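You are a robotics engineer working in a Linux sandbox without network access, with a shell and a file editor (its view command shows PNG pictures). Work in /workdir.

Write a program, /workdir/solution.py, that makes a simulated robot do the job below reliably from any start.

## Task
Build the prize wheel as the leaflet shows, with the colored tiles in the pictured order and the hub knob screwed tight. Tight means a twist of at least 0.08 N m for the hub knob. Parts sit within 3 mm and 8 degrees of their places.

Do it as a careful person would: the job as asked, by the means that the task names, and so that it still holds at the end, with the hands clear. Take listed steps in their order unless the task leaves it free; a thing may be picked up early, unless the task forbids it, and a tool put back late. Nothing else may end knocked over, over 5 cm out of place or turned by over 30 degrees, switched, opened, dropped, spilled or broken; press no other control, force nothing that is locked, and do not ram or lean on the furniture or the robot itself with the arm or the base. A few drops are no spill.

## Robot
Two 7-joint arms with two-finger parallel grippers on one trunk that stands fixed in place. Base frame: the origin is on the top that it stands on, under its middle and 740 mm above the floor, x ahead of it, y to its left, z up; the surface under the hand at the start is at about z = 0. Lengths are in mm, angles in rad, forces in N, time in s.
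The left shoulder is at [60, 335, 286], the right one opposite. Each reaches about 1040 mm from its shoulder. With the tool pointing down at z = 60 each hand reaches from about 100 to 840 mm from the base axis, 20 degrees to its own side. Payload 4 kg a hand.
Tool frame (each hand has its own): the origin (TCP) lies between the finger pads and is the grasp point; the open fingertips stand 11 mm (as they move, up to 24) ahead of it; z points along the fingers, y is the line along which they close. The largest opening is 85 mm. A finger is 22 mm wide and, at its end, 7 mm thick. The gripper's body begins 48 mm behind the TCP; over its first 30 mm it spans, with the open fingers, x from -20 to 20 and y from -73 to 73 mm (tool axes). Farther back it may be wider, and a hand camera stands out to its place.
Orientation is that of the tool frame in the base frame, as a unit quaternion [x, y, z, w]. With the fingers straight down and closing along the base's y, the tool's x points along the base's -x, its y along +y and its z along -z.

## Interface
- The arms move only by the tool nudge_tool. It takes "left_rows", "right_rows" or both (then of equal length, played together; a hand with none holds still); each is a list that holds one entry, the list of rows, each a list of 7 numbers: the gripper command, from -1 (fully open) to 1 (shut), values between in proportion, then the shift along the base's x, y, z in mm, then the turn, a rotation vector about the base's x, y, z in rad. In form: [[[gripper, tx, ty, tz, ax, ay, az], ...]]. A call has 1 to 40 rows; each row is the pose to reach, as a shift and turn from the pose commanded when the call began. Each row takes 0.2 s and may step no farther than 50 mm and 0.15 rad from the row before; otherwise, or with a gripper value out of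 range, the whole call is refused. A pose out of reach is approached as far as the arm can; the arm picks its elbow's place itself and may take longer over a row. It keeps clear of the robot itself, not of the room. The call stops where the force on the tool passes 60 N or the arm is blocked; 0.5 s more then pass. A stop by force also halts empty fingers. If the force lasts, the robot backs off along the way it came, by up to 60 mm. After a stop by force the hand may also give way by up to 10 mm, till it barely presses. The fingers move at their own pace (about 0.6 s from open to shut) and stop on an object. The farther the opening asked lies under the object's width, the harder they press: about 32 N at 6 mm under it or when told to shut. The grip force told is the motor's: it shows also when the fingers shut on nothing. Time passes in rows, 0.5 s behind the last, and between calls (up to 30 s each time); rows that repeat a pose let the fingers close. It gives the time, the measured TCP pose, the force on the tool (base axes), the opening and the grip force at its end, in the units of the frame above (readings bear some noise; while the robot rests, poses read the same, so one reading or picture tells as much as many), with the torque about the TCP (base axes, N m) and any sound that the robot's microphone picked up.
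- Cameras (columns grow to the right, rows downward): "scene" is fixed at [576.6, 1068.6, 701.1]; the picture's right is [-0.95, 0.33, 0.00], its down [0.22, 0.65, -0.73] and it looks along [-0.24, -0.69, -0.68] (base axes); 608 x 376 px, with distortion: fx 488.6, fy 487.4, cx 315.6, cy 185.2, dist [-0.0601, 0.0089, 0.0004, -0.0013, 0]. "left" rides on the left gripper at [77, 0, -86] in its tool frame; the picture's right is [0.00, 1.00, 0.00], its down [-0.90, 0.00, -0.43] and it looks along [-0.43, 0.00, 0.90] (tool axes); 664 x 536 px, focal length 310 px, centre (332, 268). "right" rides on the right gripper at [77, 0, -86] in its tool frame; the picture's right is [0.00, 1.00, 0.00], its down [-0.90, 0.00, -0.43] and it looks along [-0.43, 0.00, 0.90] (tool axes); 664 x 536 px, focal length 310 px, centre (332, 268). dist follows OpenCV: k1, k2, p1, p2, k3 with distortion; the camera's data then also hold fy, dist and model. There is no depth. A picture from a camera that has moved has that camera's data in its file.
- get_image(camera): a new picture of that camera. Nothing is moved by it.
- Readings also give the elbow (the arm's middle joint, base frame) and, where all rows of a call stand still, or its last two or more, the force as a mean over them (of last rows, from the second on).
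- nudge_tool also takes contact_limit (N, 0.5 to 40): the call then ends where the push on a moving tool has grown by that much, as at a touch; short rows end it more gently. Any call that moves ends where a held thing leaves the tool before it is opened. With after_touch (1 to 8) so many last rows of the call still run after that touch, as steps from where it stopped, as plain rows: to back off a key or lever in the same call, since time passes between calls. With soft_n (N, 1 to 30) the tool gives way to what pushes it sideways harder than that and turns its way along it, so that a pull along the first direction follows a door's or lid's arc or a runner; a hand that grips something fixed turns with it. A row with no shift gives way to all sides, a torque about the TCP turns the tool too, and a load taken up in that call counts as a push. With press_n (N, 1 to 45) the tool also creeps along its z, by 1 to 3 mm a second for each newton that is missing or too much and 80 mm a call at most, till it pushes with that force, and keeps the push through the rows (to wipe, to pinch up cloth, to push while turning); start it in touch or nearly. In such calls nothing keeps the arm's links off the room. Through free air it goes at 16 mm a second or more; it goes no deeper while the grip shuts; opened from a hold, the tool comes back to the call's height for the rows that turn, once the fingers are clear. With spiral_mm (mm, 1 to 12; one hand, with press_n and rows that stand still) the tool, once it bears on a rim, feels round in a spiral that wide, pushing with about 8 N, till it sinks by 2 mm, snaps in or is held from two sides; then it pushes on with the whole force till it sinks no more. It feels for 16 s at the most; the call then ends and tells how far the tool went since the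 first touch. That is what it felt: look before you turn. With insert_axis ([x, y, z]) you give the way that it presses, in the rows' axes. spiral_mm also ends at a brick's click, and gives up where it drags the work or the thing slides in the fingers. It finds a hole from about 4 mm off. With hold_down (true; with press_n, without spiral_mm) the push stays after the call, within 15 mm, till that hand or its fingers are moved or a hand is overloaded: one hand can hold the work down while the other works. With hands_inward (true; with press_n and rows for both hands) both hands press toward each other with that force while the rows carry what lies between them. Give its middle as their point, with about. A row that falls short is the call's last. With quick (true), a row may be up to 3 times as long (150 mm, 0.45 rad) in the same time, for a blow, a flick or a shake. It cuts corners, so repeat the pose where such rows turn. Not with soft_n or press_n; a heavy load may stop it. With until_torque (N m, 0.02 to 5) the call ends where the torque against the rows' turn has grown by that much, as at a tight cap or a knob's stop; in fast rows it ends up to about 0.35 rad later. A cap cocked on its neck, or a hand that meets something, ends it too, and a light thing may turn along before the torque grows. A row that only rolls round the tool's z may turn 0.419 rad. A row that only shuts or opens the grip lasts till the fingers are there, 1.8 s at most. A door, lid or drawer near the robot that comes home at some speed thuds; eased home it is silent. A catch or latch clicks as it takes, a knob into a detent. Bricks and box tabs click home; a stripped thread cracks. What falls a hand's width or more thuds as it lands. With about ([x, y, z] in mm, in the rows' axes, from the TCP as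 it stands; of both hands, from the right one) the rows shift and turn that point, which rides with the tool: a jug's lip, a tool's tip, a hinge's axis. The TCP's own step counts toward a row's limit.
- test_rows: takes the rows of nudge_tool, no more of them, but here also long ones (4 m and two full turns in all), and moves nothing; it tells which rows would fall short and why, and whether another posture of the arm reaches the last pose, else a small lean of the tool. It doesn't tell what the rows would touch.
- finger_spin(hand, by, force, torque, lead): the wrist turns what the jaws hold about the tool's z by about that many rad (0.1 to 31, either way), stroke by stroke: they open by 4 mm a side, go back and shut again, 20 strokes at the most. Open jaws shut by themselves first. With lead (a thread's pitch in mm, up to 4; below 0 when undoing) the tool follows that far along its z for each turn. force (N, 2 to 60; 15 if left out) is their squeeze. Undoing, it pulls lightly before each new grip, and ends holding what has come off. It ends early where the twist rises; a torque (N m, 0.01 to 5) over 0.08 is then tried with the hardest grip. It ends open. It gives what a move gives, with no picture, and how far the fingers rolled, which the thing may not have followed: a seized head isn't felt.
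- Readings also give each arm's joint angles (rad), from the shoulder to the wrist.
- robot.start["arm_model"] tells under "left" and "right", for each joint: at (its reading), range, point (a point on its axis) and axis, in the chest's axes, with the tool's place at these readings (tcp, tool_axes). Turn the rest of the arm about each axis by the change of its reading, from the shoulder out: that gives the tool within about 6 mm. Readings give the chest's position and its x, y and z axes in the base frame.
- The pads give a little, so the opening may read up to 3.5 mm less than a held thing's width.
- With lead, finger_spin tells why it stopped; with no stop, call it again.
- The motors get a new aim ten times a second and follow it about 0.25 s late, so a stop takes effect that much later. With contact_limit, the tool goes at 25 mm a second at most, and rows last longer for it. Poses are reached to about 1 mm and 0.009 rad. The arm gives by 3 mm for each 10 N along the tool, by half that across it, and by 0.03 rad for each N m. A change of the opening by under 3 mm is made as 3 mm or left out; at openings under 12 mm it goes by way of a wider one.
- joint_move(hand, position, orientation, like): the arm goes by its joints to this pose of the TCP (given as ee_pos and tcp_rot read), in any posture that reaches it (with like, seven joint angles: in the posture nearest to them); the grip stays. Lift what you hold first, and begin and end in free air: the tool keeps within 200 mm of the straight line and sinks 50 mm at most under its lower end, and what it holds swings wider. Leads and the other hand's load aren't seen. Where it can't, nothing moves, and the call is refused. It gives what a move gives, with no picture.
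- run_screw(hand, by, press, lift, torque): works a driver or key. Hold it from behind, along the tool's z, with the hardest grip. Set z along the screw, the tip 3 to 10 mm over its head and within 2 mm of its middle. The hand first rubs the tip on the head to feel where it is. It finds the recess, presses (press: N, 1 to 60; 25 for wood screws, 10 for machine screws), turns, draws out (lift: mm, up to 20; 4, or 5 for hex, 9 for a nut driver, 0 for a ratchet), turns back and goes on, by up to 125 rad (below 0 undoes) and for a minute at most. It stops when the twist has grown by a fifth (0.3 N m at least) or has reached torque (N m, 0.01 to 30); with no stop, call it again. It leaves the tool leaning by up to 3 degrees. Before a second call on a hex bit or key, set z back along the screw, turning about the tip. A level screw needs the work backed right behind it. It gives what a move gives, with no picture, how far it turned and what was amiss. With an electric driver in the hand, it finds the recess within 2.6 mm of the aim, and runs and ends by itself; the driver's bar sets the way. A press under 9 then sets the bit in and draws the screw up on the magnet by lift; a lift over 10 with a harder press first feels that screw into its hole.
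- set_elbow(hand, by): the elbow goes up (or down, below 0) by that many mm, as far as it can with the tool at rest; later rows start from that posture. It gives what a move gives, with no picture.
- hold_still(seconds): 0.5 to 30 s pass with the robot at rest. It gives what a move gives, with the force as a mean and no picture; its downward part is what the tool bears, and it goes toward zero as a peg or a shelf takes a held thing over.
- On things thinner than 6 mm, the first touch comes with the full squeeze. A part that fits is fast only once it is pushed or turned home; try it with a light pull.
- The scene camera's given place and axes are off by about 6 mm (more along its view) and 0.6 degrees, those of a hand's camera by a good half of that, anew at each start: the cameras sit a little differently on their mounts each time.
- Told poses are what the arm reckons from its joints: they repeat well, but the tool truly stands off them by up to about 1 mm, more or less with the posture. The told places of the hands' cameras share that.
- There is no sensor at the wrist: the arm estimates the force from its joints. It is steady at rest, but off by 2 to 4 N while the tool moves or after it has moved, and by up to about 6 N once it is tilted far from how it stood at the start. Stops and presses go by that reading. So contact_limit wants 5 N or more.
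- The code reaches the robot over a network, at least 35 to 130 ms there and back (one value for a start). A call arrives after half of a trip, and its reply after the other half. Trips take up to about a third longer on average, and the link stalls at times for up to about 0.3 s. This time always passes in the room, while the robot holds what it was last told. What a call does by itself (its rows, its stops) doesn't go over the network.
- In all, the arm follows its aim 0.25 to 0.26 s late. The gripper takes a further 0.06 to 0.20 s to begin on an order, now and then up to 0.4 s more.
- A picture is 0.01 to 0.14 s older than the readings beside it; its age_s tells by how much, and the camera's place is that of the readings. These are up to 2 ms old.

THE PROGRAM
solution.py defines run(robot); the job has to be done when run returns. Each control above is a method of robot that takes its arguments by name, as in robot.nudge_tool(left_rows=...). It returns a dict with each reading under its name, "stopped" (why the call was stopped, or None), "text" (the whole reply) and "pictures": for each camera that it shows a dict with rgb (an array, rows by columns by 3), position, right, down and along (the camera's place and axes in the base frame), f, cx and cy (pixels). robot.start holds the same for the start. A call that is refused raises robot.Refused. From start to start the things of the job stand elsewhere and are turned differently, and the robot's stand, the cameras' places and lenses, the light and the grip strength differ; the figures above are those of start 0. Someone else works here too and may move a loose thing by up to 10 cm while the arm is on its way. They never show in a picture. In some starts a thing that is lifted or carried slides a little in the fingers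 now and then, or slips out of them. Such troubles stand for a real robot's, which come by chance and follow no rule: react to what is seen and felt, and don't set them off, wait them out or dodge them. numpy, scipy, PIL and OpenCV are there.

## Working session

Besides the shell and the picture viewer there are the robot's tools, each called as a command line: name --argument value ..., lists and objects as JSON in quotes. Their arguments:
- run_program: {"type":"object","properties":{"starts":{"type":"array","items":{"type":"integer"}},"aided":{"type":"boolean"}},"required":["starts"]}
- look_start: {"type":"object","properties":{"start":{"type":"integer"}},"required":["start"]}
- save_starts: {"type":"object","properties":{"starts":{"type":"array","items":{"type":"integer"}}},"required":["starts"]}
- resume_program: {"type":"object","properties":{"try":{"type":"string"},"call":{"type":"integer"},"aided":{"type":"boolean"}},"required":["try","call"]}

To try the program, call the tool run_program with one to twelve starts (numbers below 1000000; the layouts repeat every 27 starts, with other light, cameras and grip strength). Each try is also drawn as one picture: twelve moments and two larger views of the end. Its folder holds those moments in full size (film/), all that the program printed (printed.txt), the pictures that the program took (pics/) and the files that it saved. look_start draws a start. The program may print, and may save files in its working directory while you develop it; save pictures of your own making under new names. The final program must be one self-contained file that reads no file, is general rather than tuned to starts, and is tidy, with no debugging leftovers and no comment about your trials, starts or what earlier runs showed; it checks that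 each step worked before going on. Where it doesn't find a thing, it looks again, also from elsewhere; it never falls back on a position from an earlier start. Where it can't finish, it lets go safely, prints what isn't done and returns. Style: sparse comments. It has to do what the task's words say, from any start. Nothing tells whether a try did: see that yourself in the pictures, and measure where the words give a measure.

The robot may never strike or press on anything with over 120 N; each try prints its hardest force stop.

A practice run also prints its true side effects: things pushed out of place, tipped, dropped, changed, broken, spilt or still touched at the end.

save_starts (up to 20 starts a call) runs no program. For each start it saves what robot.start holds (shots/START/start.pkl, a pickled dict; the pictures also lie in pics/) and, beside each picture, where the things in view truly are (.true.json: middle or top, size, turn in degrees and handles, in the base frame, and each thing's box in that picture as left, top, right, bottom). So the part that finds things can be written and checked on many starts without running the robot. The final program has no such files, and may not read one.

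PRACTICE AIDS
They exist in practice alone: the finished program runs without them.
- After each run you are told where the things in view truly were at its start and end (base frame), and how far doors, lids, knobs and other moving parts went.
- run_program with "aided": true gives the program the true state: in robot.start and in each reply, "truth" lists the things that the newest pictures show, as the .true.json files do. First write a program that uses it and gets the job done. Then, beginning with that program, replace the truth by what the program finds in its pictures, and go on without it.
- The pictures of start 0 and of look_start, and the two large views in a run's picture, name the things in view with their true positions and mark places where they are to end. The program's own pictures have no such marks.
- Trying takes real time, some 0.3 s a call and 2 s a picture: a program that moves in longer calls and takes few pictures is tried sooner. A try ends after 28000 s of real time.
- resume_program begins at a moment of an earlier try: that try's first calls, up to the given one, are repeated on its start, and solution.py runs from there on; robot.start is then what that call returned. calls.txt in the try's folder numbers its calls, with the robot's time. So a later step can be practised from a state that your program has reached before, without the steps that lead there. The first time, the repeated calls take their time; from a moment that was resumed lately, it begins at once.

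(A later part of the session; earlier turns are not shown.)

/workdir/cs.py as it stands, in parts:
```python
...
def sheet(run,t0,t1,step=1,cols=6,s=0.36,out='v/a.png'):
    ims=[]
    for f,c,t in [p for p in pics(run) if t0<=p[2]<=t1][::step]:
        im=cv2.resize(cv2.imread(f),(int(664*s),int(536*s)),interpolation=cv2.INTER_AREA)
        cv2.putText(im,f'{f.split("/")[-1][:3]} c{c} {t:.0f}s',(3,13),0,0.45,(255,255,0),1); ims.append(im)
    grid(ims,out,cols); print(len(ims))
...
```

```bash
cd /workdir && cat cs.py; for d in $(ls -d */066_* 066_* 2>/dev/null); do [ -d $d ] && { echo "== $d"; ls $d; cat $d/printed.txt | head -20; wc -l $d/calls.txt; }; done
```

```text
import sys,glob,json
from grid import *
def pics(run):
    d=sorted(glob.glob(f'/workdir/runs/{run}*'))[0]
    fs=sorted(glob.glob(d+'/pics/*.png'),key=lambda f:int(f.split('/')[-1].split('_')[0]))[3:]
    ts=[(int(l.split()[0]),float(l.split()[1])) for l in open(d+'/calls.txt') if 'get_image' in l]
    return [(f,c,t) for f,(c,t) in zip(fs,ts)]
def sheet(run,t0,t1,step=1,cols=6,s=0.36,out='v/a.png'):
    ims=[]
    for f,c,t in [p for p in pics(run) if t0<=p[2]<=t1][::step]:
        im=cv2.resize(cv2.imread(f),(int(664*s),int(536*s)),interpolation=cv2.INTER_AREA)
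        cv2.putText(im,f'{f.split("/")[-1][:3]} c{c} {t:.0f}s',(3,13),0,0.45,(255,255,0),1); ims.append(im)
    grid(ims,out,cols); print(len(ims))
if __name__=='__main__':
    a=sys.argv; sheet(a[1],float(a[2]),float(a[3]),int(a[4]) if len(a)>4 else 1,out=a[5] if len(a)>5 else 'v/a.png')
== runs/066_start216
calls.txt
film
film.png
pics
printed.txt
solution.py
The prize wheel is built.
725 runs/066_start216/calls.txt
== runs/066_start217
calls.txt
film
film.png
pics
printed.txt
solution.py
The prize wheel is built.
561 runs/066_start217/calls.txt
== runs/066_start220
calls.txt
film
film.png
pics
printed.txt
solution.py
Stopped: the green tile can't be taken up.
Not in place: green tile, orange tile, peg, peg, peg, peg, peg, peg, washer, knob, post, pointer.
433 runs/066_start220/calls.txt
== runs/066_start221
calls.txt
film
film.png
pics
printed.txt
solution.py
The prize wheel is built.
1006 runs/066_start221/calls.txt
== runs/066_start224
calls.txt
film
film.png
pics
printed.txt
solution.py
The prize wheel is built.
640 runs/066_start224/calls.txt
== runs/066_start225
calls.txt
film
film.png
pics
printed.txt
solution.py
The prize wheel is built.
612 runs/066_start225/calls.txt
== runs/066_start226
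calls.txt
film
film.png
pics
printed.txt
solution.py
The prize wheel is built.
594 runs/066_start226/calls.txt
== runs/066_start227
calls.txt
film
film.png
pics
printed.txt
solution.py
The prize wheel is built.
706 runs/066_start227/calls.txt
== runs/066_start231
calls.txt
film
film.png
pics
printed.txt
solution.py
The prize wheel is built.
652 runs/066_start231/calls.txt
== runs/066_start234
calls.txt
film
film.png
pics
printed.txt
solution.py
The prize wheel is built.
643 runs/066_start234/calls.txt
== runs/066_start236
calls.txt
film
film.png
pics
printed.txt
solution.py
The prize wheel is built.
696 runs/066_start236/calls.txt
== runs/066_start240
calls.txt
film
film.png
pics
printed.txt
solution.py
The prize wheel is built.
665 runs/066_start240/calls.txt
```

```bash
cd /workdir && for d in runs/066_*; do cmp -s $d/solution.py solution.py && s=same || s=DIFF; echo "$d $s thud=$(grep -ci thud $d/calls.txt) left=$(grep -ciE 'left the|slip|lost' $d/calls.txt)"; done; head -12 runs/066_start221/calls.txt | cut -c1-220; python3 cs.py 066_start221 0 2000 6 v/a.png
```

```text
runs/066_start216 same thud=0 left=0
runs/066_start217 same thud=0 left=0
runs/066_start220 same thud=0 left=0
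runs/066_start221 same thud=0 left=0
runs/066_start224 same thud=0 left=0
runs/066_start225 same thud=0 left=0
runs/066_start226 same thud=0 left=0
runs/066_start227 same thud=0 left=0
runs/066_start231 same thud=0 left=0
runs/066_start234 same thud=0 left=0
runs/066_start236 same thud=0 left=0
runs/066_start240 same thud=0 left=0
1 8.2 s nudge_tool
2 14.3 s nudge_tool
3 14.4 s get_image
4 18.6 s nudge_tool
5 18.7 s get_image
6 22.9 s nudge_tool
7 22.9 s get_image
8 39.8 s get_image
9 43.3 s get_image
10 43.6 s test_rows
11 48.4 s nudge_tool
12 48.5 s get_image
50
```

View /workdir/v/a.png

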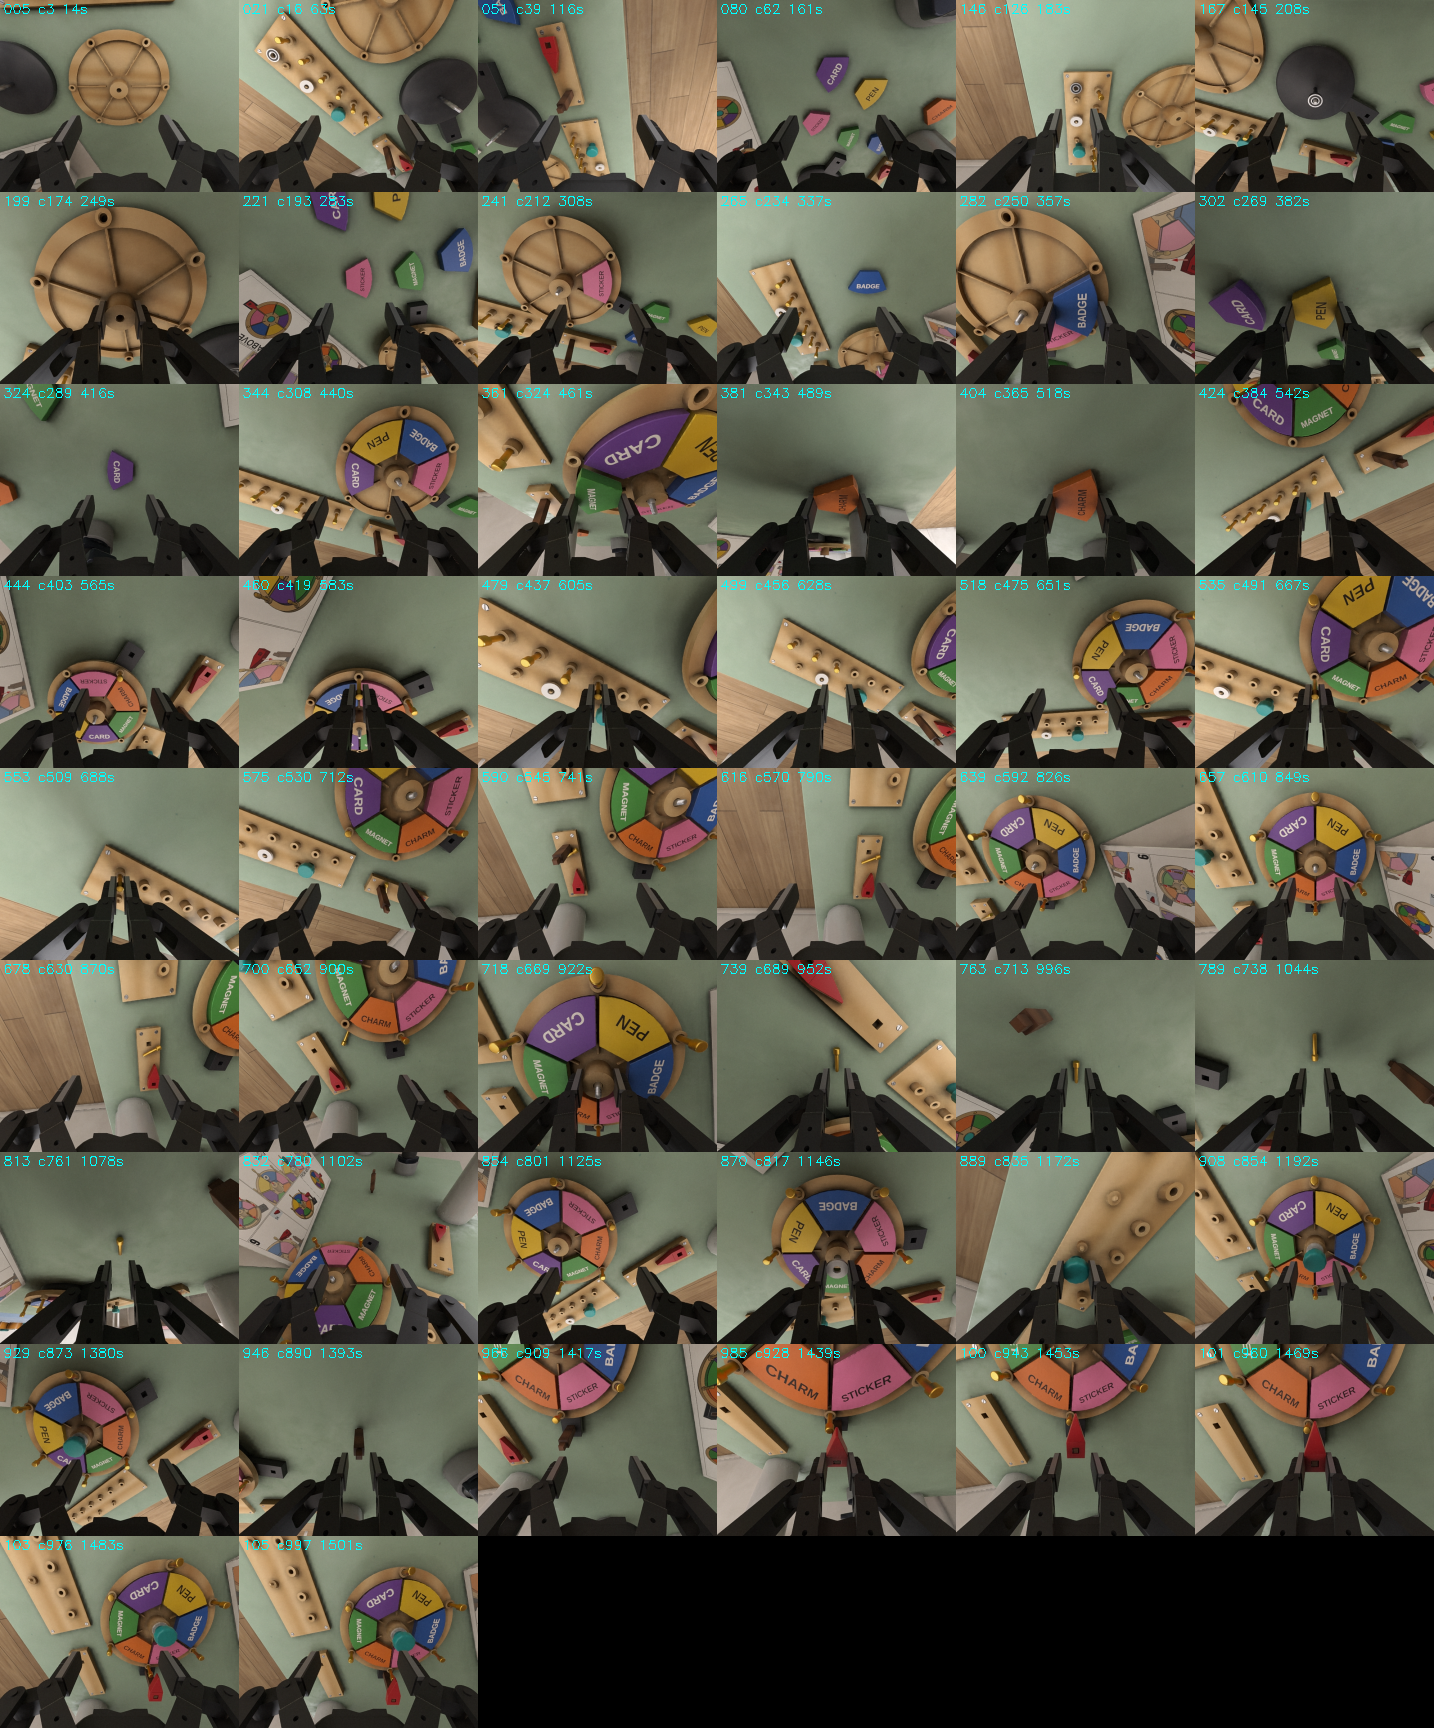

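```bash
cd /workdir && for s in 216 217 224 225 226 227 231 234 236 240; do python3 -c "
from cs import *
sheet('066_start$s',150,3000,3,cols=9,s=0.27,out='v/s$s.png')"; tail -1 runs/066_start$s/calls.txt; done
```

```text
71
725 1129.0 s nudge_tool
52
561 900.4 s nudge_tool
61
640 1066.1 s nudge_tool
56
612 966.8 s nudge_tool
54
594 943.4 s nudge_tool
68
706 1102.4 s nudge_tool
61
652 1046.1 s nudge_tool
60
643 1039.7 s nudge_tool
69
696 1134.7 s nudge_tool
65
665 1076.1 s nudge_tool
```

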